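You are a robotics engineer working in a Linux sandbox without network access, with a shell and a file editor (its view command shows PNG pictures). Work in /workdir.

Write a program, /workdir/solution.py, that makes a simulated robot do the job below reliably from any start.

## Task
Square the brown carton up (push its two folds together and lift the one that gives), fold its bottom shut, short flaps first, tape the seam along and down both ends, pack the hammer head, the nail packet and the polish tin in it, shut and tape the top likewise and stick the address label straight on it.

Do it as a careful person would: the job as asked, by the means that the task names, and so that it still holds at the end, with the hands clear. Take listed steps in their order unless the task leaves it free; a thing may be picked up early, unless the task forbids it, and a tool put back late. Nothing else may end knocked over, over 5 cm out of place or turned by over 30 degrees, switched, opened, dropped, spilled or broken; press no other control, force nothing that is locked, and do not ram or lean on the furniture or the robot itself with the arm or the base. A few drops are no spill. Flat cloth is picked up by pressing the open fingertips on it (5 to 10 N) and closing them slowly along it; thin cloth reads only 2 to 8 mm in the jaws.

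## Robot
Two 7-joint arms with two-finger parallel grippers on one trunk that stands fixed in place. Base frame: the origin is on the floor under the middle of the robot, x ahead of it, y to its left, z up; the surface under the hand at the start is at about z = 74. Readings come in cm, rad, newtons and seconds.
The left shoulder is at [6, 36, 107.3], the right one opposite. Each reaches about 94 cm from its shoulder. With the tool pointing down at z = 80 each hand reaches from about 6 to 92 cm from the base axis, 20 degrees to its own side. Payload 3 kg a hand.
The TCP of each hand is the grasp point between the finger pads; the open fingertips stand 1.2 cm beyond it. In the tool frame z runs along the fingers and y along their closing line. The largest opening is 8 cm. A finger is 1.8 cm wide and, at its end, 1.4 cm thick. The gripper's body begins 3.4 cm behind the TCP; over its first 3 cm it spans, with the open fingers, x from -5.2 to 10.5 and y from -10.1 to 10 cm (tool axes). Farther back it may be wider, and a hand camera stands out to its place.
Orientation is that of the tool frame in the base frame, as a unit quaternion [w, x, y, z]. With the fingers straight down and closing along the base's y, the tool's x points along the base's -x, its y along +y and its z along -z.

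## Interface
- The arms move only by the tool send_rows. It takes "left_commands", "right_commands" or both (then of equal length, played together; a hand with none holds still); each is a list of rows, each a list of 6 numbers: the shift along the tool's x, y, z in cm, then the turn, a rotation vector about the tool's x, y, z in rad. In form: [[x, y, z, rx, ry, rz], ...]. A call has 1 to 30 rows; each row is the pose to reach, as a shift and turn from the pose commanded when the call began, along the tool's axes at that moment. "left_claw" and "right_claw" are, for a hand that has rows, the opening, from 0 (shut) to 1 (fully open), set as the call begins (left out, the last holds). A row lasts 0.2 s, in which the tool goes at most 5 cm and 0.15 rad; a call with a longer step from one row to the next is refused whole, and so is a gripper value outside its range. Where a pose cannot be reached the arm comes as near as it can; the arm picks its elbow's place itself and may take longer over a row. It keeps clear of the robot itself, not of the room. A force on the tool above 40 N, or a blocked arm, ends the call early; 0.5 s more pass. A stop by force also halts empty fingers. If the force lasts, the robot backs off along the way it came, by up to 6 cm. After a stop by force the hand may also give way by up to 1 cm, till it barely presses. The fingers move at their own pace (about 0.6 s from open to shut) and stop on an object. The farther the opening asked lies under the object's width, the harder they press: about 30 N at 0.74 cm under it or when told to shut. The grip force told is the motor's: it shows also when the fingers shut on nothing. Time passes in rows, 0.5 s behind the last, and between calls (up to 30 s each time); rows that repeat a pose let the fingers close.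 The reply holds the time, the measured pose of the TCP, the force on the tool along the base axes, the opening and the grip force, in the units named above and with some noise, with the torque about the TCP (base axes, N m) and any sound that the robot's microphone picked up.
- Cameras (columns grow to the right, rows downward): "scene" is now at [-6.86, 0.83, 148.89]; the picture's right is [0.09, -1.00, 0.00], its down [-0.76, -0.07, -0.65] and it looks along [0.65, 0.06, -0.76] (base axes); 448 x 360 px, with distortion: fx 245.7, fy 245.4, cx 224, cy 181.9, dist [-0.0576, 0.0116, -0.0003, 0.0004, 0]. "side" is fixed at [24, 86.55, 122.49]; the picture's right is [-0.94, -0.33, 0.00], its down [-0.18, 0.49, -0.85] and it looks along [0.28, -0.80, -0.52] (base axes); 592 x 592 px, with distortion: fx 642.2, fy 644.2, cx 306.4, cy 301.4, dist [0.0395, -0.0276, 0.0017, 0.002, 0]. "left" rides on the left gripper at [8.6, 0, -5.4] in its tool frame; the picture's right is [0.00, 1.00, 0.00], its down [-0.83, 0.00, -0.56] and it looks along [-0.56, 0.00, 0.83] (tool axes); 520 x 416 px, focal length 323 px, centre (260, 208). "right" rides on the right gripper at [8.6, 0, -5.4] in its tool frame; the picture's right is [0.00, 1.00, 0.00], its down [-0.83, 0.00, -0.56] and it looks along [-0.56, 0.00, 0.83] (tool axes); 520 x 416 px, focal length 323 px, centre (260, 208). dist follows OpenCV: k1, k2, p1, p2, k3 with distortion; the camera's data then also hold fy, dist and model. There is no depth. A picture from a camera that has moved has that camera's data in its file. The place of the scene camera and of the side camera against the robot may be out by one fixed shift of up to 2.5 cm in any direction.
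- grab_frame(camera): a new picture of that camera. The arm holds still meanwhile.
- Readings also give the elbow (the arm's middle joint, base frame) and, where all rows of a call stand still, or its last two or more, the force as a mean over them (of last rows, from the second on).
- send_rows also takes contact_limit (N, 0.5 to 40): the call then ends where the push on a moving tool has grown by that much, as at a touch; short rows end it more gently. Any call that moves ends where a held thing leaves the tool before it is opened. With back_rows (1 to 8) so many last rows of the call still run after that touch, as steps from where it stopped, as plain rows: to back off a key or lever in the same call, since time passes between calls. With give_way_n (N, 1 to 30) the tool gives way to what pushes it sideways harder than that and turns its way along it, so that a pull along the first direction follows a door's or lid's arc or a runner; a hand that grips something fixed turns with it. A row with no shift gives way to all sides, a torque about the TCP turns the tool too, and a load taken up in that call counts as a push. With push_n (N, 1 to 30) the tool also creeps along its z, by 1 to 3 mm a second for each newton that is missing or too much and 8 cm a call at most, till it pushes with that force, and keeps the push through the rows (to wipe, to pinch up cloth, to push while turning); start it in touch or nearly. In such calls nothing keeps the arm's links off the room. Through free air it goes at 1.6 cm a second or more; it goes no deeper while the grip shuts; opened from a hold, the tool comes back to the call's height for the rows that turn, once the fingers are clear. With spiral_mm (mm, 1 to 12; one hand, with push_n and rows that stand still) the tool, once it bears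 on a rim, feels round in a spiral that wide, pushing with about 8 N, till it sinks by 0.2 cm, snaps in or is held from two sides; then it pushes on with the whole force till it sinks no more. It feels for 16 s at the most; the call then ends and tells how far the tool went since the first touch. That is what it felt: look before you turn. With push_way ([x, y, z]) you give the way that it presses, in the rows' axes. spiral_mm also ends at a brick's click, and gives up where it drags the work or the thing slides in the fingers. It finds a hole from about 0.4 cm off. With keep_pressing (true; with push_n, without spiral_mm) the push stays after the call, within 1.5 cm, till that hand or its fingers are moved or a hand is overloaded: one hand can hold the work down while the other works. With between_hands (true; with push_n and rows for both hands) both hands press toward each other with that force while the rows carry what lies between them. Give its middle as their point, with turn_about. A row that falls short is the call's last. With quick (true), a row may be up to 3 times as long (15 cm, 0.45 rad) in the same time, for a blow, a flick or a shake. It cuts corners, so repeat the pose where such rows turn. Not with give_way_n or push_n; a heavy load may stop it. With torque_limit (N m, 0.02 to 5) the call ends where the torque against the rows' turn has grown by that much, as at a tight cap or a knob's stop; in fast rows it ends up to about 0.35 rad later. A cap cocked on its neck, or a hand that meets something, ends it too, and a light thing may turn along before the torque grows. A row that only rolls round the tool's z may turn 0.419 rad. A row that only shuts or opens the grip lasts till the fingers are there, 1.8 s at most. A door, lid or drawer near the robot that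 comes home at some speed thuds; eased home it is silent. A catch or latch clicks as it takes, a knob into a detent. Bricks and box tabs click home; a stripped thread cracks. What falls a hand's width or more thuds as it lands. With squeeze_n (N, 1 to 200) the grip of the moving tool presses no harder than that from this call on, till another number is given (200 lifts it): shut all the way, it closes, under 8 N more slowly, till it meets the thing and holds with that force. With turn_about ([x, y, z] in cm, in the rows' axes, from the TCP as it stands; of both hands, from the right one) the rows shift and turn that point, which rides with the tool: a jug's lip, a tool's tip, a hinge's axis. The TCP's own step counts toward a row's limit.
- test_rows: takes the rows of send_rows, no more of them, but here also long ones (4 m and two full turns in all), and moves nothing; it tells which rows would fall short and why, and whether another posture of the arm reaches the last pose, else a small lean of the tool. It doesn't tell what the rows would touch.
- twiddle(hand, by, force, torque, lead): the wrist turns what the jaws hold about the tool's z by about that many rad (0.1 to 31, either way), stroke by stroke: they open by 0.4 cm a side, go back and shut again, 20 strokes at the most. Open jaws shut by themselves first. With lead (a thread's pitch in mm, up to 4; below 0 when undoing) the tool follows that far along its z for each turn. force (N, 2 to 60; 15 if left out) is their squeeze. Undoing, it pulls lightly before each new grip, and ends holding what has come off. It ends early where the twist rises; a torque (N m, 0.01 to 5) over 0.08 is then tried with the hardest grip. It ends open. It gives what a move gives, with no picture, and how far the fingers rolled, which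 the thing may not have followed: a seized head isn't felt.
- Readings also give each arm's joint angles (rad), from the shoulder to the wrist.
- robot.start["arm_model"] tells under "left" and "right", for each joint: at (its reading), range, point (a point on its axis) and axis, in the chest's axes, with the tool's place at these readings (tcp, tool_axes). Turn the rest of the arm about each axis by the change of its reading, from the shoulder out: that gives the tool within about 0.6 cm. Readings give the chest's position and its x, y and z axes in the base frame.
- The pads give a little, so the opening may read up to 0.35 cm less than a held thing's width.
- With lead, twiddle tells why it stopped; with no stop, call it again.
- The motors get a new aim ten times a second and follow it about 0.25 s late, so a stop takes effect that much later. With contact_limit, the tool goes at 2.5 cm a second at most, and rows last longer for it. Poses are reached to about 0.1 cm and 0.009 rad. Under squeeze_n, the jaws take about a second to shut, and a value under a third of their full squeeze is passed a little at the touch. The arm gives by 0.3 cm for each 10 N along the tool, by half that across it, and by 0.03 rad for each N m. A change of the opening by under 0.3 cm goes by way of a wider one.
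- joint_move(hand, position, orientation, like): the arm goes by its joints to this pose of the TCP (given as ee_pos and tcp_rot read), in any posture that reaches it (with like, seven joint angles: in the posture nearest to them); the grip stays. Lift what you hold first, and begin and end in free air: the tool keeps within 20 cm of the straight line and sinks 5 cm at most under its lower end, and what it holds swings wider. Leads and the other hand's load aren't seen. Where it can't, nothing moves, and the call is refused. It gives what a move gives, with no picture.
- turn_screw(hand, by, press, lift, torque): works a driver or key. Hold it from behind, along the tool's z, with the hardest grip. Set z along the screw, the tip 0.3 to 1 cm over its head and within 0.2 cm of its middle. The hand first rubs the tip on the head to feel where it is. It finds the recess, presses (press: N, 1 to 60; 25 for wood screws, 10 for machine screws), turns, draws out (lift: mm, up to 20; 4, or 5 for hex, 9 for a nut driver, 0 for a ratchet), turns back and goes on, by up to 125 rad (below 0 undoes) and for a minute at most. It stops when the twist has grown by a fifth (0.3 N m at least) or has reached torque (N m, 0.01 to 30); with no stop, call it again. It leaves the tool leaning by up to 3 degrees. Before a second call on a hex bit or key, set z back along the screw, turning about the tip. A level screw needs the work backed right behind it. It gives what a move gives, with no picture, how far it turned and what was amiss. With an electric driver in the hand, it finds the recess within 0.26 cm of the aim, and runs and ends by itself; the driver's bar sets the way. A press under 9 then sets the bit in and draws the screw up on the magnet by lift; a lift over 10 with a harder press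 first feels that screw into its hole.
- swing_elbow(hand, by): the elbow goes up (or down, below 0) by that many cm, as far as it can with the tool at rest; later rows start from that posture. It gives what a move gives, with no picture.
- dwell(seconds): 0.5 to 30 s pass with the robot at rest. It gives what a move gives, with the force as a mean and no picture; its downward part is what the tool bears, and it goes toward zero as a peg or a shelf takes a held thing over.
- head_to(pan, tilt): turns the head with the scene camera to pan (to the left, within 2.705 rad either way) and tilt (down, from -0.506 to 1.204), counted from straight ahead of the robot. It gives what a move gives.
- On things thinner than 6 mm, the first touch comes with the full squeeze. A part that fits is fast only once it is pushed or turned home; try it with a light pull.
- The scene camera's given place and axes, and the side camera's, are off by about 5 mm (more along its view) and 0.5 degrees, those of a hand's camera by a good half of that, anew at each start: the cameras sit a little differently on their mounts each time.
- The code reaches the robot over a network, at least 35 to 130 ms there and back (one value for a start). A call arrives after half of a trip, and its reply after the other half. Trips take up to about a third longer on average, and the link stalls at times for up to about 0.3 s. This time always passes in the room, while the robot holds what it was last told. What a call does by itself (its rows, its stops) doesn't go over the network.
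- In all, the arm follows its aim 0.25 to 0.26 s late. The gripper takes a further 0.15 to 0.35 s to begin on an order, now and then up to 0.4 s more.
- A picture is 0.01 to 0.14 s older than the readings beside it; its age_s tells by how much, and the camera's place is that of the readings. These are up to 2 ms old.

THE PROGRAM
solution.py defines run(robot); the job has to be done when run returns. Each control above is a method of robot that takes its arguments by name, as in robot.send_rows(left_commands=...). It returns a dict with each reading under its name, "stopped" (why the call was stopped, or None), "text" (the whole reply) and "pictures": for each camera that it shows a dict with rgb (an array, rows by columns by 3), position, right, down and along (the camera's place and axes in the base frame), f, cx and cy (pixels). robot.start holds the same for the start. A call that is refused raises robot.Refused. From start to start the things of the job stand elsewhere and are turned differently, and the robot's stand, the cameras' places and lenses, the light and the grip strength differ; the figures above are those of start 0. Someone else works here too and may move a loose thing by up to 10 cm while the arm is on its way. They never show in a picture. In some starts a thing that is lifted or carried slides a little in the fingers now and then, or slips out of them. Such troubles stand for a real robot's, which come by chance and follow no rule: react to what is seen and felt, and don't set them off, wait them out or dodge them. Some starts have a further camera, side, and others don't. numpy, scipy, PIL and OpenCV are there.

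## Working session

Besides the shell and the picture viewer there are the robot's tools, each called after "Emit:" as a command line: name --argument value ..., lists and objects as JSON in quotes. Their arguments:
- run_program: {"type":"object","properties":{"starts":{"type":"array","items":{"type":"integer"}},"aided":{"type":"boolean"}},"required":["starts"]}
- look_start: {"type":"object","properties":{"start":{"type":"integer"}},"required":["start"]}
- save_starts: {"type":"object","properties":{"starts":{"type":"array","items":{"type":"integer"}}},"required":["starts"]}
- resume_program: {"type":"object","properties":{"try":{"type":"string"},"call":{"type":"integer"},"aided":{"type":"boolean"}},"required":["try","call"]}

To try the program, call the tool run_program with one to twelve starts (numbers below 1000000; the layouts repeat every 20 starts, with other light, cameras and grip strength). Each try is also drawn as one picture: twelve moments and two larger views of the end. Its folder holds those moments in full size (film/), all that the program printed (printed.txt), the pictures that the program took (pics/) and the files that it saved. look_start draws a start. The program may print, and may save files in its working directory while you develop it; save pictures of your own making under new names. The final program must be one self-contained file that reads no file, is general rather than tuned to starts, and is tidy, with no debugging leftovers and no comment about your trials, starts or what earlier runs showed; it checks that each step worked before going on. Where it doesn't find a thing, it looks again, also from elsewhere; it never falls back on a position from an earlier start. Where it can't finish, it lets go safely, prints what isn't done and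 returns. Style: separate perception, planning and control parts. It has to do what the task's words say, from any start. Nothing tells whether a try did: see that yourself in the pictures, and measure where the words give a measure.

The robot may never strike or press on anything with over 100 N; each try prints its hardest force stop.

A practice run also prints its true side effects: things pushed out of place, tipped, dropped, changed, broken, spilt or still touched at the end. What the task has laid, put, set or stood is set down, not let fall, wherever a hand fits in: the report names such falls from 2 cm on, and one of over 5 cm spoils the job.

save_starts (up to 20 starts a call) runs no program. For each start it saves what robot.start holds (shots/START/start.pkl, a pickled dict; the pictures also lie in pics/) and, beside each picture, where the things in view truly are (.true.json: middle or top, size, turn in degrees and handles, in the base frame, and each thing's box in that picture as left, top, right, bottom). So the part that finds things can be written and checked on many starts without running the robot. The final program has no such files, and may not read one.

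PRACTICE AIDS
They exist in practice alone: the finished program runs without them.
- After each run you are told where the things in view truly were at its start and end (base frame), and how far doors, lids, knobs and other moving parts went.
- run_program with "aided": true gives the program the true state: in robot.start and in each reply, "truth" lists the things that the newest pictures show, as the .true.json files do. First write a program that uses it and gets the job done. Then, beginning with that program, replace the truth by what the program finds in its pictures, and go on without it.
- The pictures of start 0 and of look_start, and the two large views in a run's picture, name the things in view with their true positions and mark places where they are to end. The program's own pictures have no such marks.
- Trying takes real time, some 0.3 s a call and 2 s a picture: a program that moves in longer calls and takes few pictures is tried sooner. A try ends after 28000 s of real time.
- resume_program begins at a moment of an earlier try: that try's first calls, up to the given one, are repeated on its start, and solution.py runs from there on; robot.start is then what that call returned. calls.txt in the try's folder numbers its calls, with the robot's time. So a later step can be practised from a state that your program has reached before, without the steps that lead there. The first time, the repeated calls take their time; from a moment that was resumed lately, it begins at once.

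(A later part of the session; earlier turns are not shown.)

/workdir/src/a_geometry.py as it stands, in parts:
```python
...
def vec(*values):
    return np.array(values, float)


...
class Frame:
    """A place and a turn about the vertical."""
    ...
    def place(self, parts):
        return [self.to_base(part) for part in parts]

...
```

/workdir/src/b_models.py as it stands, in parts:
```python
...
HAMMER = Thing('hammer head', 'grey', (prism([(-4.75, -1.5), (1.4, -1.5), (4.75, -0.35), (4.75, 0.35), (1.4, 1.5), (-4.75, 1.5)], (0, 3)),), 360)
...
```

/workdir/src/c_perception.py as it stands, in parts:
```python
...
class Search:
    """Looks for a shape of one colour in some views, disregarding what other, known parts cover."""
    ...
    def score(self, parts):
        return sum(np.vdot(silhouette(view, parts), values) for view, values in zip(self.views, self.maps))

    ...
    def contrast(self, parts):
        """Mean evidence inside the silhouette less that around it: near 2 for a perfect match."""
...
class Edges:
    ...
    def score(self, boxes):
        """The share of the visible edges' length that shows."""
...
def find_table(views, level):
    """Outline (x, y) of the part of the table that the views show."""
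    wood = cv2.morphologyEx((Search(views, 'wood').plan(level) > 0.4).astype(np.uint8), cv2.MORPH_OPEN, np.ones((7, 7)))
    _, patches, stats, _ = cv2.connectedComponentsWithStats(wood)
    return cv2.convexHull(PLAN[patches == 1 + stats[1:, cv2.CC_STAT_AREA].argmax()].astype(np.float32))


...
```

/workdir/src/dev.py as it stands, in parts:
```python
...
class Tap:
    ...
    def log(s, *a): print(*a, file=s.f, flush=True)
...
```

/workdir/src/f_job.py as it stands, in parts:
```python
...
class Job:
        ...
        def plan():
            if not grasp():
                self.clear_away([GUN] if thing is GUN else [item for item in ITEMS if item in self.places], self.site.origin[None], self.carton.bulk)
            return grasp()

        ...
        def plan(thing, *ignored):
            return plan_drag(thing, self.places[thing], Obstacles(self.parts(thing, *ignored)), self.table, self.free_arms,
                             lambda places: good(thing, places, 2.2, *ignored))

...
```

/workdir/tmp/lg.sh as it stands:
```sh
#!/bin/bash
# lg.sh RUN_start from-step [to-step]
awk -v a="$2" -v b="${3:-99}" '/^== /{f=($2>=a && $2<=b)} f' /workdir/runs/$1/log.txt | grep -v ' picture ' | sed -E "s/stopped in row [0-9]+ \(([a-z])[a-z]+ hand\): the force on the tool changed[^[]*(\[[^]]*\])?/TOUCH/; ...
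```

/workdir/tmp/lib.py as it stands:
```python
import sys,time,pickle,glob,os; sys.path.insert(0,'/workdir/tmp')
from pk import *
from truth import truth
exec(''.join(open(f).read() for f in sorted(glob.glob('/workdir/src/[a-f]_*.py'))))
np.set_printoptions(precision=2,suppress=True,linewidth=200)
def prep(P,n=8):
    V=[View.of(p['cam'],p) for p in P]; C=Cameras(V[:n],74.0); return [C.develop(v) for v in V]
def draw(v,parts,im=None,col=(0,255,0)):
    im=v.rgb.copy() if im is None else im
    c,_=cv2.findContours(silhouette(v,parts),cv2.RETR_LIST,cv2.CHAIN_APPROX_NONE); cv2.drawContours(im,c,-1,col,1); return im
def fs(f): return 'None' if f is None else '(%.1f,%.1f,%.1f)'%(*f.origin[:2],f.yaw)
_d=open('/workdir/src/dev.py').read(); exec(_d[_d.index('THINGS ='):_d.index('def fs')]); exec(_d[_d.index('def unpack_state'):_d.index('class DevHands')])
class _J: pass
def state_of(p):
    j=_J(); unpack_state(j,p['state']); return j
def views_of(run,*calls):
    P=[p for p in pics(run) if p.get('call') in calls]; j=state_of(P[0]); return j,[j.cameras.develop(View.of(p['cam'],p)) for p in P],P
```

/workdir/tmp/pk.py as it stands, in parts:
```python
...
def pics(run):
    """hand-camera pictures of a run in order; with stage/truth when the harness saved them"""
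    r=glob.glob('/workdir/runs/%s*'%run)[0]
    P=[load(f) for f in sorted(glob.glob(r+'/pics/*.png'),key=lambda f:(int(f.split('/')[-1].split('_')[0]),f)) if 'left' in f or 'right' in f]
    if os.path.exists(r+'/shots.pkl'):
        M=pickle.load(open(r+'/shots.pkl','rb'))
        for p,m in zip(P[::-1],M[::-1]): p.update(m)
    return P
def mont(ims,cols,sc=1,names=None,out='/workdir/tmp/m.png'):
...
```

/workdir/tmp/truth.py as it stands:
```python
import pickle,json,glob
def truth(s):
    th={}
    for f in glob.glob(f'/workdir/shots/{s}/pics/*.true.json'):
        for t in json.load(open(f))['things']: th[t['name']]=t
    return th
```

```bash
cd /workdir; echo 30; tail -22 runs/057_start30/log.txt | cut -c1-420; echo 32;  W=420 tmp/lg.sh 057_start32 9 | head -24; echo 52; W=420 tmp/lg.sh 057_start52 7 | head -14
```

```text
30
143 s6 send   L[0.2 6.2 17.8] F[0.1 -0.5 17.7] T0.23 w6.35 R[1.2 -3.8 38. ] F[-0. -0.1 -4.7] T0.21 w2.19  
144 s6 send   L[0.2 6.3 17.8] F[1.1 -0.5 17.7] T0.27 w6.39 R[ 7.7 -36.5  5.2] F[-1.4 0. -3.9] T0.24 w2.19  
145 s6 send c  L[0.2 6.3 17.8] F[1. -0.4 16.6] T0.26 w6.39 R[ 7.9 -36.5  2.8] F[0.  0.1 -4.1] T0.20 w2.19 stopped in row 8 (right hand): the force on the tool changed by as much as was asked; the commanded pose now lies on the row's line, as far along as the tool got ["stopped in row 8 (right hand): the force on the tool changed by as much as was asked; the commanded pose now lies on the row's line, as far along as t
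146 s6 send   L[0.2 6.3 17.8] F[1.6 0.6 17.9] T0.26 w6.39 R[ 7.9 -36.5  2.8] F[-0.4 -0.1 -0.4] T0.03 w3.18  
147 s6 send   L[0.2 6.3 17.8] F[0.2 0.3 18.2] T0.29 w6.39 R[ 8.3 -36.4 17.1] F[0.1 0.4 -0.2] T0.01 w3.18  
148 s6 send   L[0.2 6.3 17.8] F[1.1 0.8 16.3] T0.28 w6.39 R[ 8. -36.3 19.9] F[0.5 0.2 0.6] T0.05 w8.02  
149 s6 picture right
   found tape gun (72.4,-22.0,10.6) [([72.3, -21.9], 10.0, 0)]
150 s6 send   L[0.1 8.3 20.8] F[0.5 -0.4 -0.5] T0.04 w6.40  
151 s6 send   L[-5.4 16.5 32.8] F[0.4 -0.2 -0.6] T0.01 w7.95 R[ 8. -15.1 32.5] F[-0.1 0.5 -0.4] T0.05 w8.02  
152 s6 picture left
153 s6 picture right
   carton (59.9,12.7,2.3) [90 90 90] true (59.8,12.7,-0.4) bbf=90 btf=2 bw=93 fbf=90 ftf=0 lbf=95 ltf=0 lw=87 rbf=95 rtf=-0 rw=87
154 s6 send   R[15.4 -11.7 29. ] F[0.5 0.5 -0.1] T0.04 w8.02  ['right hand out of reach, approached as far as the arm can: row 3 (row 3: the arm is stretched; short by 2.0 cm and 0.07 rad)']
155 s6 send   R[15.3 -11.7 28.9] F[-0. -0.7 0.4] T0.01 w8.02  ['right hand out of reach, approached as far as the arm can: row 1 (row 1: the arm is stretched; short by 2.0 cm and 0.052 rad)']
   TROUBLE the right hand fell short ['shut_and_tape', 'travel', 'move', 'move']
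156 s6 send   L[-5.1 16.1 34.7] F[-1. -0.1 0.6] T0.03 w7.95 R[15.2 -11.7 29.8] F[-0.5 -0.6 0.3] T0.05 w8.02  ['right hand out of reach, approached as far as the arm can: row 2 (row 2: the arm is stretched; short by 1.0 cm and 0.0 rad)']
157 s6 send   L[-5.1 16.2 35.8] F[-0.1 -0.2 -0.1] T0.02 w7.95 R[15. -11.6 30.5] F[0.3 0.7 -0.1] T0.04 w8.02  ['right hand out of reach, approached as far as the arm can: row 2 (row 2: the arm is stretched; short by 0.9 cm and 0.0 rad)']
   TROUBLE the left hand fell short ['recover', 'let_go', 'move', 'move']
158 s6 send   L[-5.3 16.5 37.7] F[0.3 0.2 0.6] T0.04 w7.95 R[14.7 -11.6 31.5] F[-0. -0.6 -0.3] T0.02 w8.02  ['right hand out of reach, approached as far as the arm can: row 2 (row 2: the arm is stretched; short by 1.0 cm and 0.0 rad)']
159 s6 send   L[-5.3 16.5 38.3] F[0.5 -0.3 -0.1] T0.01 w7.95 R[14.6 -11.5 31.8] F[-0.6 -0.4 0.4] T0.05 w8.02  ['right hand out of reach, approached as far as the arm can: row 1 (row 1: the arm is stretched; short by 0.5 cm and 0.0 rad)']
   TROUBLE the left hand fell short ['recover', 'let_go', 'move', 'move']
32
== 9 pack the hammer head site (45.0,5.0,-2.5)
189 s9 L[-2.7 48.8 34.8] F[-0.1 -0.5 -0.1] T0.03 w7.99 
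190 s9 R[-23.9 -1.1 15.8] F[-0.4 -0.2 0.1] T0.04 w7.94 
 found hammer head None [([29.8, 37.6], -22.0, 0)]
192 s9 L[7.6 23.4 37.5] F[-0.1 0.6 -1. ] T0.03 w7.99 R[ 8.7 -20.8 37.6] F[0.1 -0.4 0.4] T0.06 w7.94 
195 s9 L[2.9 23.9 36.9] F[0.5 -0.2 0.3] T0.03 w7.99 R[ 4.2 -21.7 36.9] F[-0.2 -0.3 0.2] T0.02 w7.94 
198 s9 L[18. 22.1 38.3] F[-0.2 0.2 -0.8] T0.03 w7.99 R[19.2 -19.1 38.2] F[-0.6 -0.4 0. ] T0.01 w7.94 
 found hammer head None [([29.8, 37.6], -22.0, 0)]
201 s9 L[3.5 46.2 36.1] F[-0.1 0.2 -0.7] T0.03 w7.99 R[ 6.1 -43.7 36. ] F[0.5 0.2 -0.4] T0.04 w7.94 
204 s9 L[22.1 41.2 38.9] F[-0.4 -0. -0.4] T0.04 w7.99 R[24.4 -38. 39. ] F[-0.5 -0.3 -0.1] T0.02 w7.94 
207 s9 L[0.8 19. 42.8] F[-0.3 -0.2 -0.2] T0.03 w7.99 R[ 1.7 -16.9 42.8] F[0.3 0.5 -0.5] T0.01 w7.94 
 found hammer head (29.3,38.0,-26.0) [([29.8, 37.6], -22.0, 0)]
210 s9 L[-3.4 62.8 34.9] F[0.3 0.8 1. ] T0.02 w7.99 
211 s9 R[-17.2 32.5 21.8] F[0.5 -0.4 -0.4] T0.01 w7.94 ['right hand out of reach, approached as far as the arm can: row 17 (row 17: the arm would meet the other arm; short by 3.2 cm and 0.0 rad)']
212 s9 R[-17. 32.4 18.7] F[-0.6 0.6 -0.1] T0.02 w7.94 LIM[0.7 1.2 1.1 1. -1. 1.4 2.1] ['right hand out of reach, approached as far as the arm can: row 2 (row 2: the arm would meet the other arm; short by 3.1 cm and 0.0 rad)']
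 TROUBLE the right hand fell short ['<lambda>', 'pack', 'bring', 'pick_up', 'approach', 'travel', 'move', 'move']
213 s9 L[-3.2 62.8 39. ] F[-0.7 -0.1 0.1] T0.04 w7.99 R[-17.1 32.5 22.8] F[0.8 -0.4 -0.3] T0.02 w7.94 LIM[0.8 1.2 1.1 0.9 -1. 1.5 2. ] 
214 s9 R[10.9 -15.5 32.5] F[-0.2 -0. 0.1] T0.07 w7.94 
215 s9 L[-4.3 15. 33. ] F[0.1 0.1 -0.5] T0.05 w7.99 R[10.7 -15.5 32.8] F[-0.1 -0.1 0.4] T0.05 w7.94 
216 s9 join L[-4.3 15.1 33. ] F[-0.1 0.8 0. ] T0.05 w7.99 R[10.6 -15.5 32.8] F[-0.3 -0.5 0.1] T0.05 w7.94 
 carton (45.4,5.0,-1.6) [-96. -96. 0.] true (45.2,5.0,0.4) bbf=90 btf=-96 bw=92 fbf=90 ftf=-96 lbf=92 ltf=0 lw=88 rbf=92 rtf=0 rw=88
219 s9 L[-3.3 63.3 34.9] F[0.1 0.2 -0.8] T0.05 w7.99 
220 s9 R[-17. 32.6 18.8] F[0.6 0.1 0.5] T0.02 w7.94 LIM[0.7 1.2 1.2 1. -1.1 1.4 2.1] ['right hand out of reach, approached as far as the arm can: row 24 (row 24: the arm would meet the other arm; short by 3.1 cm and 0.0 rad)']
221 s9 R[-17. 32.6 18.8] F[0. 0. -1.] T0.02 w7.94 LIM[0.7 1.2 1.2 1. -1.1 1.4 2.1] ['right hand out of reach, approached as far as the arm can: row 1 (row 1: the arm would meet the other arm; short by 3.2 cm and 0.0 rad)']
52
== 7 turn the carton upright site (45.0,5.0,-2.5)
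 near: hands 11.7 fixed 1.4
158 s7 L[-0.2 10.5 11.6] F[0.4 -0.2 -0.3] T0.02 w8.02 R[-0. -10.6 11.5] F[0.4 -0.6 0.3] T0.06 w7.99 
 near: hands 10.6 fixed 1.3
159 s7 L[0.3 8.8 11.6] F[0. 12.8 0.2] T0.21 w8.01 R[0. -8.7 11.6] F[-0.2 -13.9 0.1] T0.20 w7.99 
160 s7 L[-0.8 8.9 17.2] F[-0.4 13.1 -3.1] T0.25 w8.02 R[-1.8 -8.3 17.3] F[ 0.2 -12.8 3.6] T0.27 w8.00 
161 s7 L[0.8 9.1 17.2] F[-3.3 12.3 -1.6] T0.47 w8.02 R[-0.7 -8.5 17.2] F[ 2.5 -11.6 -0.1] T0.22 w7.99 
162 s7 L[0.9 9.1 8. ] F[-2.7 13. -0.6] T0.46 w8.02 R[-0.6 -8.5 8.1] F[ 2.4 -12.7 0. ] T0.25 w8.00 
163 s7 L[0.8 9.1 7.1] F[-2.5 13.3 0.8] T0.49 w8.02 R[-0.8 -8.5 7.1] F[ 2.2 -13.4 1. ] T0.25 w8.00 
164 s7 L[1.1 11.5 12. ] F[0.7 -0.2 -0.3] T0.02 w8.02 R[-1.2 -11.1 12. ] F[0.1 -0.4 -0.4] T0.01 w8.01 
165 s7 L[0.5 12.2 26.6] F[0.3 -0. 0.7] T0.03 w8.02 R[-0. -11.5 26.3] F[0.4 0.2 0.1] T0.02 w8.01 LIM[2.3 -0.9 -1.6 2. 2.9 -0.6 -1.3] ['right hand out of reach, approached as far as the arm can: row 8 (row 8: joint 5, 6 at its end (1 is at the shoulder); short by 0.6 cm and 0.14 rad)']
166 s7 L[-1.4 14. 29.8] F[-0.1 0.2 -0.7] T0.05 w8.02 R[ 4.7 -13.8 29.5] F[-0.2 0.1 0.3] T0.04 w8.01 LIM[2.5 -0.4 -1.8 2. 2.9 -0.6 0.3] ['right hand out of reach, approached as far as the arm can: row 11 (row 11: joint 5, 6 at its end (1 is at the shoulder); short by 0.3 cm and 0.07 rad)']
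 carton (45.1,4.7,2.4) [90 90 90] true (45.0,4.8,0.4) bbf=90 btf=1 bw=93 fbf=90 ftf=1 lbf=94 ltf=0 lw=87 rbf=95 rtf=0 rw=87
 TROUBLE the left hand fell short ['overturn', 'turn_over', 'look_at_carton', 'look_at_carton', 'look_out', 'point_cameras', 'travel', 'move', 'move']
```

```bash
cd /workdir; python - <<'E'
import glob,re
for f in sorted(glob.glob('runs/05[457]*/log.txt')):
    L=open(f).read().split('\n'); L=[l for l in L if 'near:' not in l]
    for i,l in enumerate(L):
        if re.search(r'send p  [LR]\[[^\]]*  ?[2-6]\.\d?\] F',l) and 'send p' in L[i-1] and l.count('F[')==1 and 'found' in L[i-3]:
            print(f[5:16],L[i-3].strip()[6:60],'|',L[i-1].split('send p')[1][:60].strip(),'|',l.split('send p')[1][:52].strip(),'STOP' if 'limit' in l else '')
E
```

```text
054_start20 hammer head (41.3,45.1,-103.5) [([41.1, 45.2], -103.0, | L[41.3 45.  4.5] F[-2.9 -0.9 9.9] T0.03 w0.02 | L[40.7 47.9 4.5] F[0.3 -3.7 10.1] T0.05 w0.02 
054_start20 hammer head (40.8,47.1,-102.2) [([40.7, 47.2], -103.0, | L[40.9 47.  4.5] F[-1.  0.3 4.6] T0.04 w0.00 | L[42.4 49.5 4.5] F[-0.9 -2.9 7. ] T0.05 w0.00 
054_start20 hammer head (42.1,49.2,-99.5) [([42.0, 49.3], -100.0,  | L[41.8 48.8 4.4] F[-2.7 -1.2 8.9] T0.05 w0.00 | L[41.9 51.7 4.4] F[0.9 -4.2 9. ] T0.03 w0.00 
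054_start24 nail packet (44.0,38.1,55.9) [([44.0, 38.1], -124.0, 0 | L[43.5 38.1 4.2] F[-2.8 -0.9 9. ] T0.06 w0.01 | L[40.1 41.5 4.2] F[1. -0.8 7.8] T0.09 w0.01 
054_start26 hammer head (42.8,54.8,113.7) [([42.8, 55.1], 115.0, 0 | L[42.8 54.7 4.2] F[-3.6 -1.5 10.5] T0.10 w0.00 | L[44.9 56.8 4.2] F[-1.2 -3.  9. ] T0.04 w0.00 
054_start26 hammer head (44.9,56.6,115.6) [([44.6, 56.9], 115.0, 0 | L[45. 56.6 4.2] F[-3.2 -1.8 10. ] T0.10 w0.00 | L[46.6 59.1 4.2] F[-1.1 -3.2 8.5] T0.12 w0.00 
054_start26 nail packet (44.6,40.7,105.5) [([44.6, 40.7], -75.0, 0 | L[44.1 40.7 4.2] F[-4. -0.2 8.9] T0.01 w0.00 | L[36.5 48.5 4.2] F[1.5 -2.4 6.1] T0.09 w0.00 
054_start28 hammer head (52.5,46.3,-153.3) [([52.2, 46.8], -155.0, | L[52.3 46.1 4.2] F[-2.9 -0.6 7.6] T0.05 w0.01 | L[52.4 49.  4.2] F[-0.3 -3.7 9.9] T0.04 w0.01 
054_start28 hammer head (52.5,49.1,-155.6) [([52.3, 49.6], -155.0, | L[52.3 49.  4.2] F[-3.6 -1.1 9.6] T0.13 w0.00 | L[51. 51.5 4.2] F[2.2 -4.5 7.7] T0.10 w0.00 
054_start28 nail packet (47.7,34.7,11.8) [([47.7, 34.6], 12.0, 0)] | L[46.9 34.6 4.2] F[-3.1 0.8 9.5] T0.05 w0.01 | L[51.5 42.3 4.2] F[-1.8 -2.  7.8] T0.07 w0.01 
054_start29 hammer head (37.1,41.5,-103.8) [([37.1, 41.7], -105.0, | L[36.7 41.1 4.5] F[-2.4 -0.4 6.9] T0.04 w0.01 | L[38.3 43.6 4.5] F[-1.8 -0.8 3.1] T0.07 w0.01 
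055_start23 hammer head (56.3,37.4,78.5) [([56.1, 37.5], 76.0, 0)] | L[57. 37.6 4.4] F[-2.9 -0.2 9.2] T0.09 w0.00 | L[57. 46.4 4.4] F[-1.2 -3.4 9.4] T0.09 w0.00 
055_start25 hammer head (73.4,35.5,-161.6) [([73.4, 35.5], -161.0, | L[73.4 35.8 4.5] F[-2.8 1.2 7.9] T0.06 w0.00 | L[74.8 31.1 4.5] F[0.8 3.1 7.5] T0.07 w0.00 
055_start25 hammer head (75.0,31.7,-149.5) [([74.4, 32.0], -148.0, | L[74.9 31.8 4.2] F[-5.5 0.3 8.7] T0.09 w0.00 | L[75. 29.1 4.2] F[-0.8 4.1 8.1] T0.12 w0.00 
055_start25 hammer head (74.7,28.9,-149.5) [([74.5, 29.2], -148.0, | L[20.9 10.7 4.4] F[-4.2 1.2 8.2] T0.04 w0.00 | L[20.4 11.3 4.4] F[0.4 0.1 1.2] T0.05 w1.41 stoppe STOP
055_start25 hammer head (74.5,29.3,-146.9) [([74.4, 29.3], -147.0, | L[20.7 10.8 4.4] F[-1.8 0.2 9.7] T0.03 w0.00 | L[20.3 11.3 4.4] F[0.4 -0.7 0.1] T0.04 w0.00 stopp STOP
055_start25 hammer head (74.3,29.3,-149.3) [([74.3, 29.4], -147.0, | L[20.6 11.1 4.4] F[-4.2 0.5 9.4] T0.02 w0.00 | L[18.8 13.6 4.4] F[2.6 2.1 8.4] T0.08 w0.00 
055_start25 hammer head (74.0,29.4,-148.1) [([74.0, 29.5], -147.0, | L[20. 10.8 4.4] F[-1.9 0.4 7.9] T0.04 w0.01 | L[17.6 12.5 4.4] F[1.9 -1.2 7.1] T0.09 w0.01 
055_start30 hammer head (55.6,28.1,-168.5) [([55.9, 28.3], -169.0, | L[55.5 28.  4.2] F[-2.6 1.6 8.3] T0.11 w0.00 | L[55.6 28.1 4.2] F[0.1 -0.2 1.2] T0.04 w1.41 stopp STOP
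055_start30 hammer head (55.7,28.1,-168.4) [([56.0, 28.2], -168.0, | L[55.7 28.  4.2] F[-3.4 1.8 10.5] T0.10 w0.01 | L[62.3 39.1 4.2] F[-1.5 -4.7 6.4] T0.10 w0.01 
055_start31 nail packet (44.6,41.4,57.9) [([44.6, 41.5], 58.0, 0)] | L[43.9 41.2 3.6] F[0. -0.3 -0.2] T0.02 w0.02 | L[43.1 44.1 2.3] F[-0.6 0.2 0.1] T0.02 w0.02 
055_start32 nail packet (40.6,38.8,98.3) [([40.5, 38.9], -82.0, 0) | L[40.5 38.8 4. ] F[-2.7 0.1 9.9] T0.10 w0.01 | L[40.6 39.  4.1] F[0.7 -0.2 0.3] T0.02 w0.57 stopp STOP
055_start33 nail packet (33.4,43.0,25.1) [([33.5, 43.0], -155.0, 0 | L[33.4 43.1 4.3] F[-1.9 -1.1 9.3] T0.06 w0.00 | L[37.6 45.5 4.3] F[-3. -2.7 7.7] T0.03 w0.00 
055_start35 hammer head (34.5,25.0,-93.3) [([34.8, 25.1], -94.0, 0 | R[34.8 24.9 4.2] F[-3.1 -3.2 7.9] T0.10 w0.00 | R[30.8 27.5 4.2] F[3.7 -0.5 7.4] T0.07 w0.00 
055_start38 hammer head (52.9,47.2,-129.1) [([53.1, 47.6], -130.0, | L[52.8 47.2 4.2] F[-3.5 -0.6 8.4] T0.07 w0.02 | L[52.9 47.3 4.2] F[0.5 0.5 0.3] T0.02 w1.42 stoppe STOP
055_start38 hammer head (53.0,47.3,-130.6) [([53.2, 47.7], -130.0, | L[53. 47.1 4.2] F[-2.2 -0.6 7.8] T0.10 w0.00 | L[53. 48.1 4.2] F[-1.3 0.  5.9] T0.03 w1.40 stoppe STOP
055_start39 polish tin (34.1,-46.3,1.7) [([34.0, -46.2], 94.0, 0)] | R[34. -46.1  4.7] F[-2.8 0.  9.5] T0.07 w0.00 | R[38.9 -46.2  4.7] F[-3.  0.1 7.5] T0.05 w0.00 
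055_start39 hammer head (37.8,39.2,-83.1) [([37.8, 39.3], -84.0, 0 | L[37.6 39.2 4.5] F[-1.4 -0.1 10.7] T0.05 w0.00 | L[39.7 41.3 4.5] F[-2.1 -2.5 8.4] T0.03 w0.00 
057_start30 hammer head (55.5,28.2,-169.3) [([55.9, 28.3], -169.0, | L[-29.6 -10.4  4.2] F[-0.5 -0.9 6.6] T0.09 w0.51 | L[-29.9 -10.7  4.2] F[-0.4 -0.5 1.4] T0.04 w0.51 s STOP
057_start30 hammer head (55.5,28.2,-168.7) [([55.9, 28.3], -169.0, | L[-29.7 -9.9  4.2] F[-0.4 -3.7 9.8] T0.14 w0.48 | L[-25.9 14.8  4.2] F[0.3 -1.9 9.7] T0.13 w0.49 
057_start32 polish tin (42.3,-39.1,2.5) [([42.2, -39.0], -160.0, 0 | R[41.9 -39.  4.7] F[-2.7 0.2 10. ] T0.06 w0.59 | R[38.5 -45.1  4.7] F[0.8 1.6 6.5] T0.05 w0.58 
057_start32 tape gun (47.8,-21.6,10.4) [([47.4, -21.6], 10.0, 0)] | R[47.9 -21.6  6.6] F[-0.3 -0.4 4.6] T0.06 w0.63 | R[44.5 -34.1  6.6] F[0.4 2.9 7.1] T0.05 w0.64 
057_start38 hammer head (53.0,47.2,-129.2) [([53.1, 47.6], -130.0, | L[53. 47.2 4.2] F[-2.5 1.6 9.2] T0.10 w0.49 | L[53.1 50.1 4.2] F[2.3 -2.7 6.1] T0.07 w0.51 
057_start38 hammer head (53.1,50.0,-131.3) [([53.3, 50.4], -130.0, | L[53. 49.7 4.2] F[-3.7 -1.6 8.9] T0.06 w0.51 | L[53.1 50.  4.2] F[-0.2 0.2 0. ] T0.08 w0.51 stopp STOP
057_start38 hammer head (53.2,50.0,-130.5) [([53.3, 50.4], -130.0, | L[53.2 50.  4.2] F[-3.1 -1.7 8.6] T0.12 w0.67 | L[54.1 52.9 4.2] F[-0.8 -4.3 9.4] T0.10 w0.63 
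057_start44 nail packet (44.1,38.1,55.5) [([44.0, 38.1], -124.0, 0 | L[43.5 38.2 4.2] F[-2.2 -0.3 9.5] T0.07 w0.68 | L[41.6 40.2 4.2] F[1.9 -3.5 8.3] T0.07 w0.67 
057_start44 nail packet (42.1,40.1,55.8) [([42.0, 40.1], -124.0, 0 | L[41.9 40.3 4.3] F[-3.4 0.5 10. ] T0.06 w0.51 | L[41.4 43.  4.3] F[1.1 -4.4 8.6] T0.13 w0.52 
057_start44 nail packet (41.5,42.9,56.3) [([41.5, 42.8], -124.0, 0 | L[41.5 42.8 4.3] F[-3.7 0. 10.3] T0.03 w0.61 | L[42.3 45.6 4.3] F[-1.4 -1.7 9.3] T0.04 w0.61 
057_start44 nail packet (42.4,45.7,56.3) [([42.3, 45.6], -124.0, 0 | L[41.8 45.6 4.2] F[-3.3 -0.3 8.9] T0.08 w0.70 | L[41.2 48.3 4.2] F[0.6 -3.4 7.3] T0.09 w0.64 
057_start44 hammer head (46.0,55.0,114.0) [([46.4, 55.5], 118.0, 0 | L[46.1 54.9 4.2] F[-0.3 -1.1 7.1] T0.11 w0.59 | L[48.9 55.  4.2] F[-3.9 1.4 7. ] T0.11 w0.65 
057_start48 nail packet (47.7,34.6,12.1) [([47.7, 34.6], 12.0, 0)] | L[-30.8 -6.7  4.2] F[0. -4.9 11.6] T0.02 w0.54 | L[-35.4 -8.1  4.2] F[4.1 0.6 7.2] T0.05 w0.52 
057_start51 nail packet (44.5,41.5,58.2) [([44.6, 41.5], 58.0, 0)] | L[43.6 41.5 4.2] F[-2.2 -0.5 8. ] T0.07 w0.58 | L[43.1 44.3 4.2] F[1. -3.  7.7] T0.03 w0.55 
057_start51 nail packet (43.9,44.4,58.4) [([44.0, 44.3], 58.0, 0)] | L[43.1 44.1 4.2] F[-1.7 -0.1 8.8] T0.13 w0.56 | L[43.4 44.3 4.2] F[0.1 -1.  0.3] T0.01 w0.57 stopp STOP
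057_start51 nail packet (44.0,44.4,58.4) [([44.1, 44.4], 58.0, 0)] | L[43.4 44.4 4.2] F[-3.3 0.1 8.8] T0.07 w0.60 | L[45.6 46.5 4.2] F[-3.6 -2.6 8.6] T0.04 w0.60 
057_start52 polish tin (42.1,-39.0,4.9) [([42.2, -39.0], -160.0, 0 | R[41.7 -38.9  4.7] F[-1.4 -0.1 3.5] T0.04 w0.52 | R[38.3 -44.9  4.7] F[0.9 1.8 6.2] T0.01 w0.51 
057_start52 tape gun (47.5,-21.6,10.3) [([47.4, -21.6], 10.0, 0)] | R[47.5 -21.6  6.6] F[-2.3 -2.7 10.1] T0.14 w0.76 | R[44.2 -34.1  6.6] F[-1.4 2.7 9.5] T0.13 w0.69 
057_start53 nail packet (33.4,43.0,24.8) [([33.5, 43.0], -155.0, 0 | L[33.3 42.9 4.3] F[-0.5 -0.2 3.2] T0.04 w0.60 | L[37.6 45.3 4.3] F[-1.7 -0.9 8.5] T0.04 w0.60 
057_start53 tape gun (47.7,-26.6,10.0) [([47.4, -26.6], 10.0, 0)] | R[47.7 -26.6  6.6] F[-0.3 0.8 7.4] T0.10 w0.65 | R[43.3 -34.4  6.6] F[0. 2.7 9.2] T0.09 w0.63 
057_start55 nail packet (34.9,36.8,8.6) [([34.9, 36.7], -172.0, 0) | L[34.3 36.6 4.2] F[-2.4 0.4 8.7] T0.07 w0.57 | L[37.2 47.2 4.2] F[-0.6 -3.9 9.8] T0.05 w0.53 
```

```bash
cd /workdir; grep -n "^2[0-4] \|^2[0-4]\b" runs/057_start51/calls.txt | cut -c1-400; head -5 runs/057_start51/calls.txt | cut -c1-200; sed -n 15,40p runs/057_start51/log.txt | cut -c1-160
```

```text
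20:20 62.2 s send_rows
21:21 63.8 s send_rows
22:22 64.7 s send_rows
23:23 66.3 s send_rows
24:24 84.1 s send_rows
1 2.5 s send_rows
2 2.5 s grab_frame
3 2.6 s grab_frame
4 5.6 s send_rows
5 5.6 s grab_frame
   found polish tin (48.6,-43.9,3.1) [([48.7, -43.9], -70.0, 0)]
   found nail packet (44.4,41.6,58.5) [([44.6, 41.5], 58.0, 0)]
   found hammer head (37.5,30.7,-98.4) [([37.8, 30.5], -101.0, 0)]
== 1 - site None
== 2 square the carton up site None
10 s2 send   L[44. 41.8 17.2] F[0.5 -0.2 0. ] T0.05 w7.99  
11 s2 picture left
   found nail packet (44.5,41.5,58.2) [([44.6, 41.5], 58.0, 0)]
12 s2 send   L[43.7 41.5 4.9] F[0. -0.1 -0.4] T0.01 w0.58  
13 s2 send p  L[43.6 41.5 4.2] F[-2.2 -0.5 8. ] T0.07 w0.58  
14 s2 send p  L[43.1 44.3 4.2] F[1. -3.  7.7] T0.03 w0.55  
15 s2 send   L[42.9 44.5 17. ] F[-0.5 0.4 -0.5] T0.01 w0.58  
16 s2 send   L[42.9 44.5 17. ] F[0.3 0.5 -0.8] T0.02 w7.97  
17 s2 picture left
   found nail packet (44.0,44.4,58.4) [([44.0, 44.3], 58.0, 0)]
18 s2 send   L[43.4 44.3 17.2] F[0.3 -0.6 0.7] T0.02 w7.97  
19 s2 picture left
   found nail packet (43.9,44.4,58.4) [([44.0, 44.3], 58.0, 0)]
20 s2 send   L[43.1 44.1 4.9] F[0.8 -0.1 0.1] T0.03 w0.56  
21 s2 send p  L[43.1 44.1 4.2] F[-1.7 -0.1 8.8] T0.13 w0.56  
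22 s2 send p  L[43.4 44.3 4.2] F[0.1 -1.  0.3] T0.01 w0.57 stopped in row 2 (left hand): the force on the tool passed its limit at 40 N (the readings are from a
   TROUBLE a move was stopped (stopped in row 2 (left hand): the force on the tool passed its limit at 40 N (the readings are from after the stop); the commande
23 s2 send   L[44.5 44.3 8.1] F[0.  0.6 -0.5] T0.04 w0.55 R[64. -14.  42.3] F[-0.1 -0.8 0.5] T0.03 w7.98  
24 s2 send   L[43.3 44.6 17.2] F[0.2 -0.3 0.7] T0.04 w7.99  
25 s2 picture left
   found nail packet (44.0,44.4,58.4) [([44.1, 44.4], 58.0, 0)]
```

```bash
cd /workdir; grep -n "carton (\|^==" runs/057_start53/log.txt | cut -c1-100; grep -B12 -A3 -m1 TROUBLE runs/057_start53/log.txt | cut -c1-200; sed -n 7,14p runs/057_start32/log.txt | cut -c1-120; grep -m2 "found hammer" runs/057_start52/log.txt; python - <<'E'
import sys; sys.path.insert(0,'tmp')
from pk import *
f=sorted(glob.glob('runs/057_start53/film/*')); print(f[-2:])
P=pics('057_start32')
mont([cv2.imread('runs/057_start53/film.png')[...,::-1]],1,0.9)
E
```

```text
1:== 0 find the things site None
14:   found brown carton (40.7,1.0,-24.6) 
30:   found brown carton (40.7,1.0,-24.6) 
34:== 1 - site None
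35:== 2 square the carton up site None
62:   found brown carton (40.8,1.2,-24.7) 
71:   found brown carton (47.7,-3.1,-2.0) 
75:   found brown carton (47.7,-3.2,-2.1) 
94:   carton (47.6,-6.5,-1.2) [83.] true (47.5,-6.4,0.0) bbf=0 btf=0 bw=96 fbf=0 ftf=0 lbf=0 ltf=0 l
95:== 3 stand the carton on its top site (48.0,-3.0,0.0)
106:   carton (52.0,-5.9,-89.5) [2. 0. 1.] true (52.0,-6.0,-89.6) bbf=0 btf=-0 bw=89 fbf=0 ftf=0 lbf
107:== 4 fold the short bottom flaps site (48.0,-3.0,0.0)
121:   carton (51.9,-5.7,-89.5) [ 1. -0. 96.] true (52.0,-5.8,-89.2) bbf=0 btf=0 bw=89 fbf=0 ftf=0 l
122:== 5 turn the seam into reach site (48.0,-3.0,0.0)
132:   carton (47.7,4.0,-7.1) [ 0.  1. 97.] true (47.8,4.0,-7.2) bbf=-0 btf=0 bw=92 fbf=0 ftf=1 lbf=
133:== 6 shut and tape the bottom site (48.0,4.0,-5.0)
150:   carton (48.0,3.2,-1.7) [90 90 90] true (47.8,3.4,-3.6) bbf=90 btf=1 bw=92 fbf=90 ftf=0 lbf=95
200:   carton (47.8,3.7,-1.9) [90 90 90] true (47.8,3.7,-3.2) bbf=90 btf=2 bw=92 fbf=90 ftf=0 lbf=95
207:== 7 turn the carton upright site (48.0,4.0,-5.0)
222:   carton (48.0,4.1,-3.2) [2. 3. 0.] true (48.0,4.0,-2.8) bbf=90 btf=1 bw=92 fbf=90 ftf=0 lbf=95
223:== 8 spread the long top flaps site (48.0,4.0,-5.0)
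231:   carton (48.1,4.2,-4.3) [-93. -91.   1.] true (47.9,4.0,-2.4) bbf=90 btf=-95 bw=92 fbf=90 ftf=
232:== 9 pack the hammer head site (48.0,4.0,-5.0)
251:   carton (48.2,4.7,-2.9) [-95. -96.   0.] true (48.1,4.6,-0.8) bbf=90 btf=-95 bw=92 fbf=90 ftf=
252:== 10 pack the nail packet site (48.0,4.0,-5.0)
273:   carton (48.4,4.5,-1.7) [-94. -95.  -0.] true (48.2,4.3,-0.4) bbf=90 btf=-95 bw=92 fbf=90 ftf=
274:== 11 pack the polish tin site (48.0,4.0,-5.0)
293:   carton (48.4,4.5,-1.8) [-94. -94.  -0.] true (48.2,4.3,-0.4) bbf=90 btf=-95 bw=92 fbf=90 ftf=
294:== 12 fold the short top flaps site (48.0,4.0,-5.0)
307:   carton (48.0,4.4,-1.0) [-94. -94.  85.] true (48.2,4.3,-0.4) bbf=90 btf=-95 bw=92 fbf=90 ftf=
308:== 13 shut and tape the top site (48.0,4.0,-5.0)
332:   carton (48.0,4.5,-1.7) [-94.  50.  88.] true (48.2,4.3,-0.8) bbf=90 btf=-95 bw=92 fbf=90 ftf=
351:   carton (48.0,4.4,-2.1) [-94.  50.  87.] true (48.2,4.3,-0.8) bbf=90 btf=-95 bw=92 fbf=90 ftf=
245 s13 dwel   L[-0.  3.1 9.7] F[-0.3 1.2 1. ] T0.05 w7.94 R[0. -8.2 14.3] F[0.3 -0.4 0. ] T0.04 w3.97  
246 s13 send   R[-0. -14.1 14.5] F[0.8 0.1 0.1] T0.03 w3.97  
247 s13 send   L[-0.  3.1 9.7] F[-1.4 -0.6 2. ] T0.01 w7.94 R[ 7.5 -14.8 16. ] F[-0.1 0.2 0.6] T0.02 w0.96  
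248 s13 send   R[ 7.5 -12.5 13.5] F[0.4 -0.2 0.3] T0.02 w0.96  
      near: hands 2.7 fixed 7.7
249 s13 send c  R[7.5 -3.6 12.3] F[1.5 -0.1 4.9] T0.08 w0.98  
250 s13 send   L[-0.  3.1 9.7] F[0.2 -0.1 2.8] T0.03 w7.94 R[7.4 -3.6 11.2] F[1.1 3.5 4.3] T0.01 w0.97  
251 s13 dwel   L[-0.  3.1 9.7] F[0.1 0.1 0.9] T0.05 w7.94 R[7.4 -3.6 11.2] F[1. 2.5 4.7] T0.06 w0.97  
252 s13 send p  R[7.4 -3.6 10.9] F[-2.  0.8 12.8] T0.07 w0.97  
253 s13 send   L[-0.1 12.2 19.6] F[0.2 0.3 -0.2] T0.06 w7.94 R[7.4 -3.6 10.9] F[-1.4 1.1 11.9] T0.04 w0.97  
      near: hands 8.8 fixed -0.5
254 s13 send   L[-0. 15.4 6.4] F[-0.7 -0.7 -0.2] T0.04 w3.93 R[7.4 -3.6 11. ] F[-0.2 -1.4 3.2] T0.04 w0.96 stopped in row 30 (left hand): the force on the tool passed its limit at 40 N (the readings a
   TROUBLE a move was stopped (stopped in row 30 (left hand): the force on the tool passed its limit at 40 N (the readings are from after the stop); the commanded pose is now the measured one) ['shut_
      near: hands 10.5 fixed 0.7
255 s13 send   L[-0. 17.5 9.8] F[-0.1 -0.4 0.7] T0.03 w3.93 R[7.4 -6.5 13.8] F[0. -0.5 1.2] T0.03 w0.96  
256 s13 send   L[-6.1 14.9 32.9] F[-0.3 -0.3 0.7] T0.03 w7.94 R[ 8.8 -16.1 33.1] F[-0.8 0.6 -0.1] T0.01 w7.99  
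6 s0 picture right
7 s0 send   L[63.8 26.6 38.4] F[-0.1 0.4 0.3] T0.03 w8.01 R[64.1 -14.6 38.4] F[0.7 -0.3 -0.1] T0.02 w7.97  
8 s0 picture left
9 s0 picture right
   found leaflet (65.5,-1.4,0.8) [([75.1, -0.9], -89.0, 0)]
   found label feeder (51.3,32.2,3.1) [([51.3, 32.2], -87.0, 0)]
   found tape gun (47.5,-21.6,10.6) [([47.4, -21.6], 10.0, 0)]
   found brown carton (40.7,4.4,22.5) 
   found hammer head (20.6,-5.0,87.1) [([29.8, 37.6], -22.0, 0)]
['runs/057_start53/film/10_805s.png', 'runs/057_start53/film/11_1002s.png']
```

View /workdir/tmp/m.png

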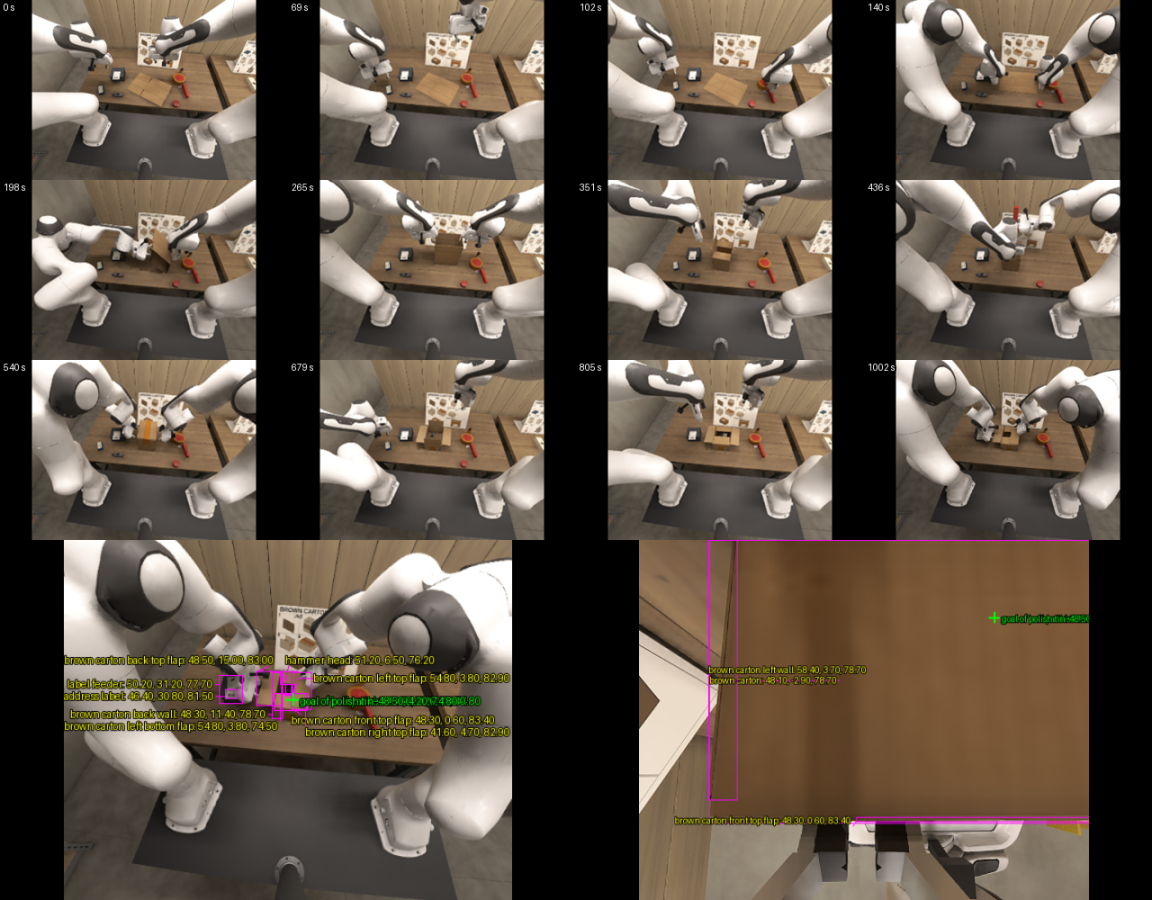

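```bash
cd /workdir; python - <<'E'
exec(open('tmp/lib.py').read())
P=pics('057_start32')[:8]; V=prep(P)
table=find_table(V,74.0); print(table[:,0].tolist())
H=Frame(vec(29.8,37.6,74),-22); F=Frame(vec(20.6,-5,74),87)
s=Search(V,'grey')
for f in (H,F): print(s.score(f.place(HAMMER.parts)),s.contrast(f.place(HAMMER.parts)))
ims=[draw(v,F.place(HAMMER.parts),draw(v,H.place(HAMMER.parts)),(255,0,0)) for v in V]
w=Search(V,'wood').plan(74.0); im=np.uint8((w[::-1,::-1].T[:,:]+1)*127); im=np.uint8((w.T[::-1,::-1]+1)*127); ims.append(cv2.resize(np.dstack([im]*3),None,fx=1.6,fy=1.6))
mont(ims,3,0.85)
E
```

```text
[[105.5, 63.0], [103.5, 64.5], [99.0, 67.5], [98.0, 68.0], [76.0, 68.5], [54.5, 68.5], [29.0, 62.0], [23.5, 26.0], [22.5, 17.0], [22.5, -13.0], [28.5, -50.0], [81.5, -68.0], [85.0, -68.0], [88.5, -65.5], [92.5, -62.5], [93.0, -62.0], [105.5, 60.0]]
835.68726 1.3093650649252324
1246.7001 1.1658511885481964
```

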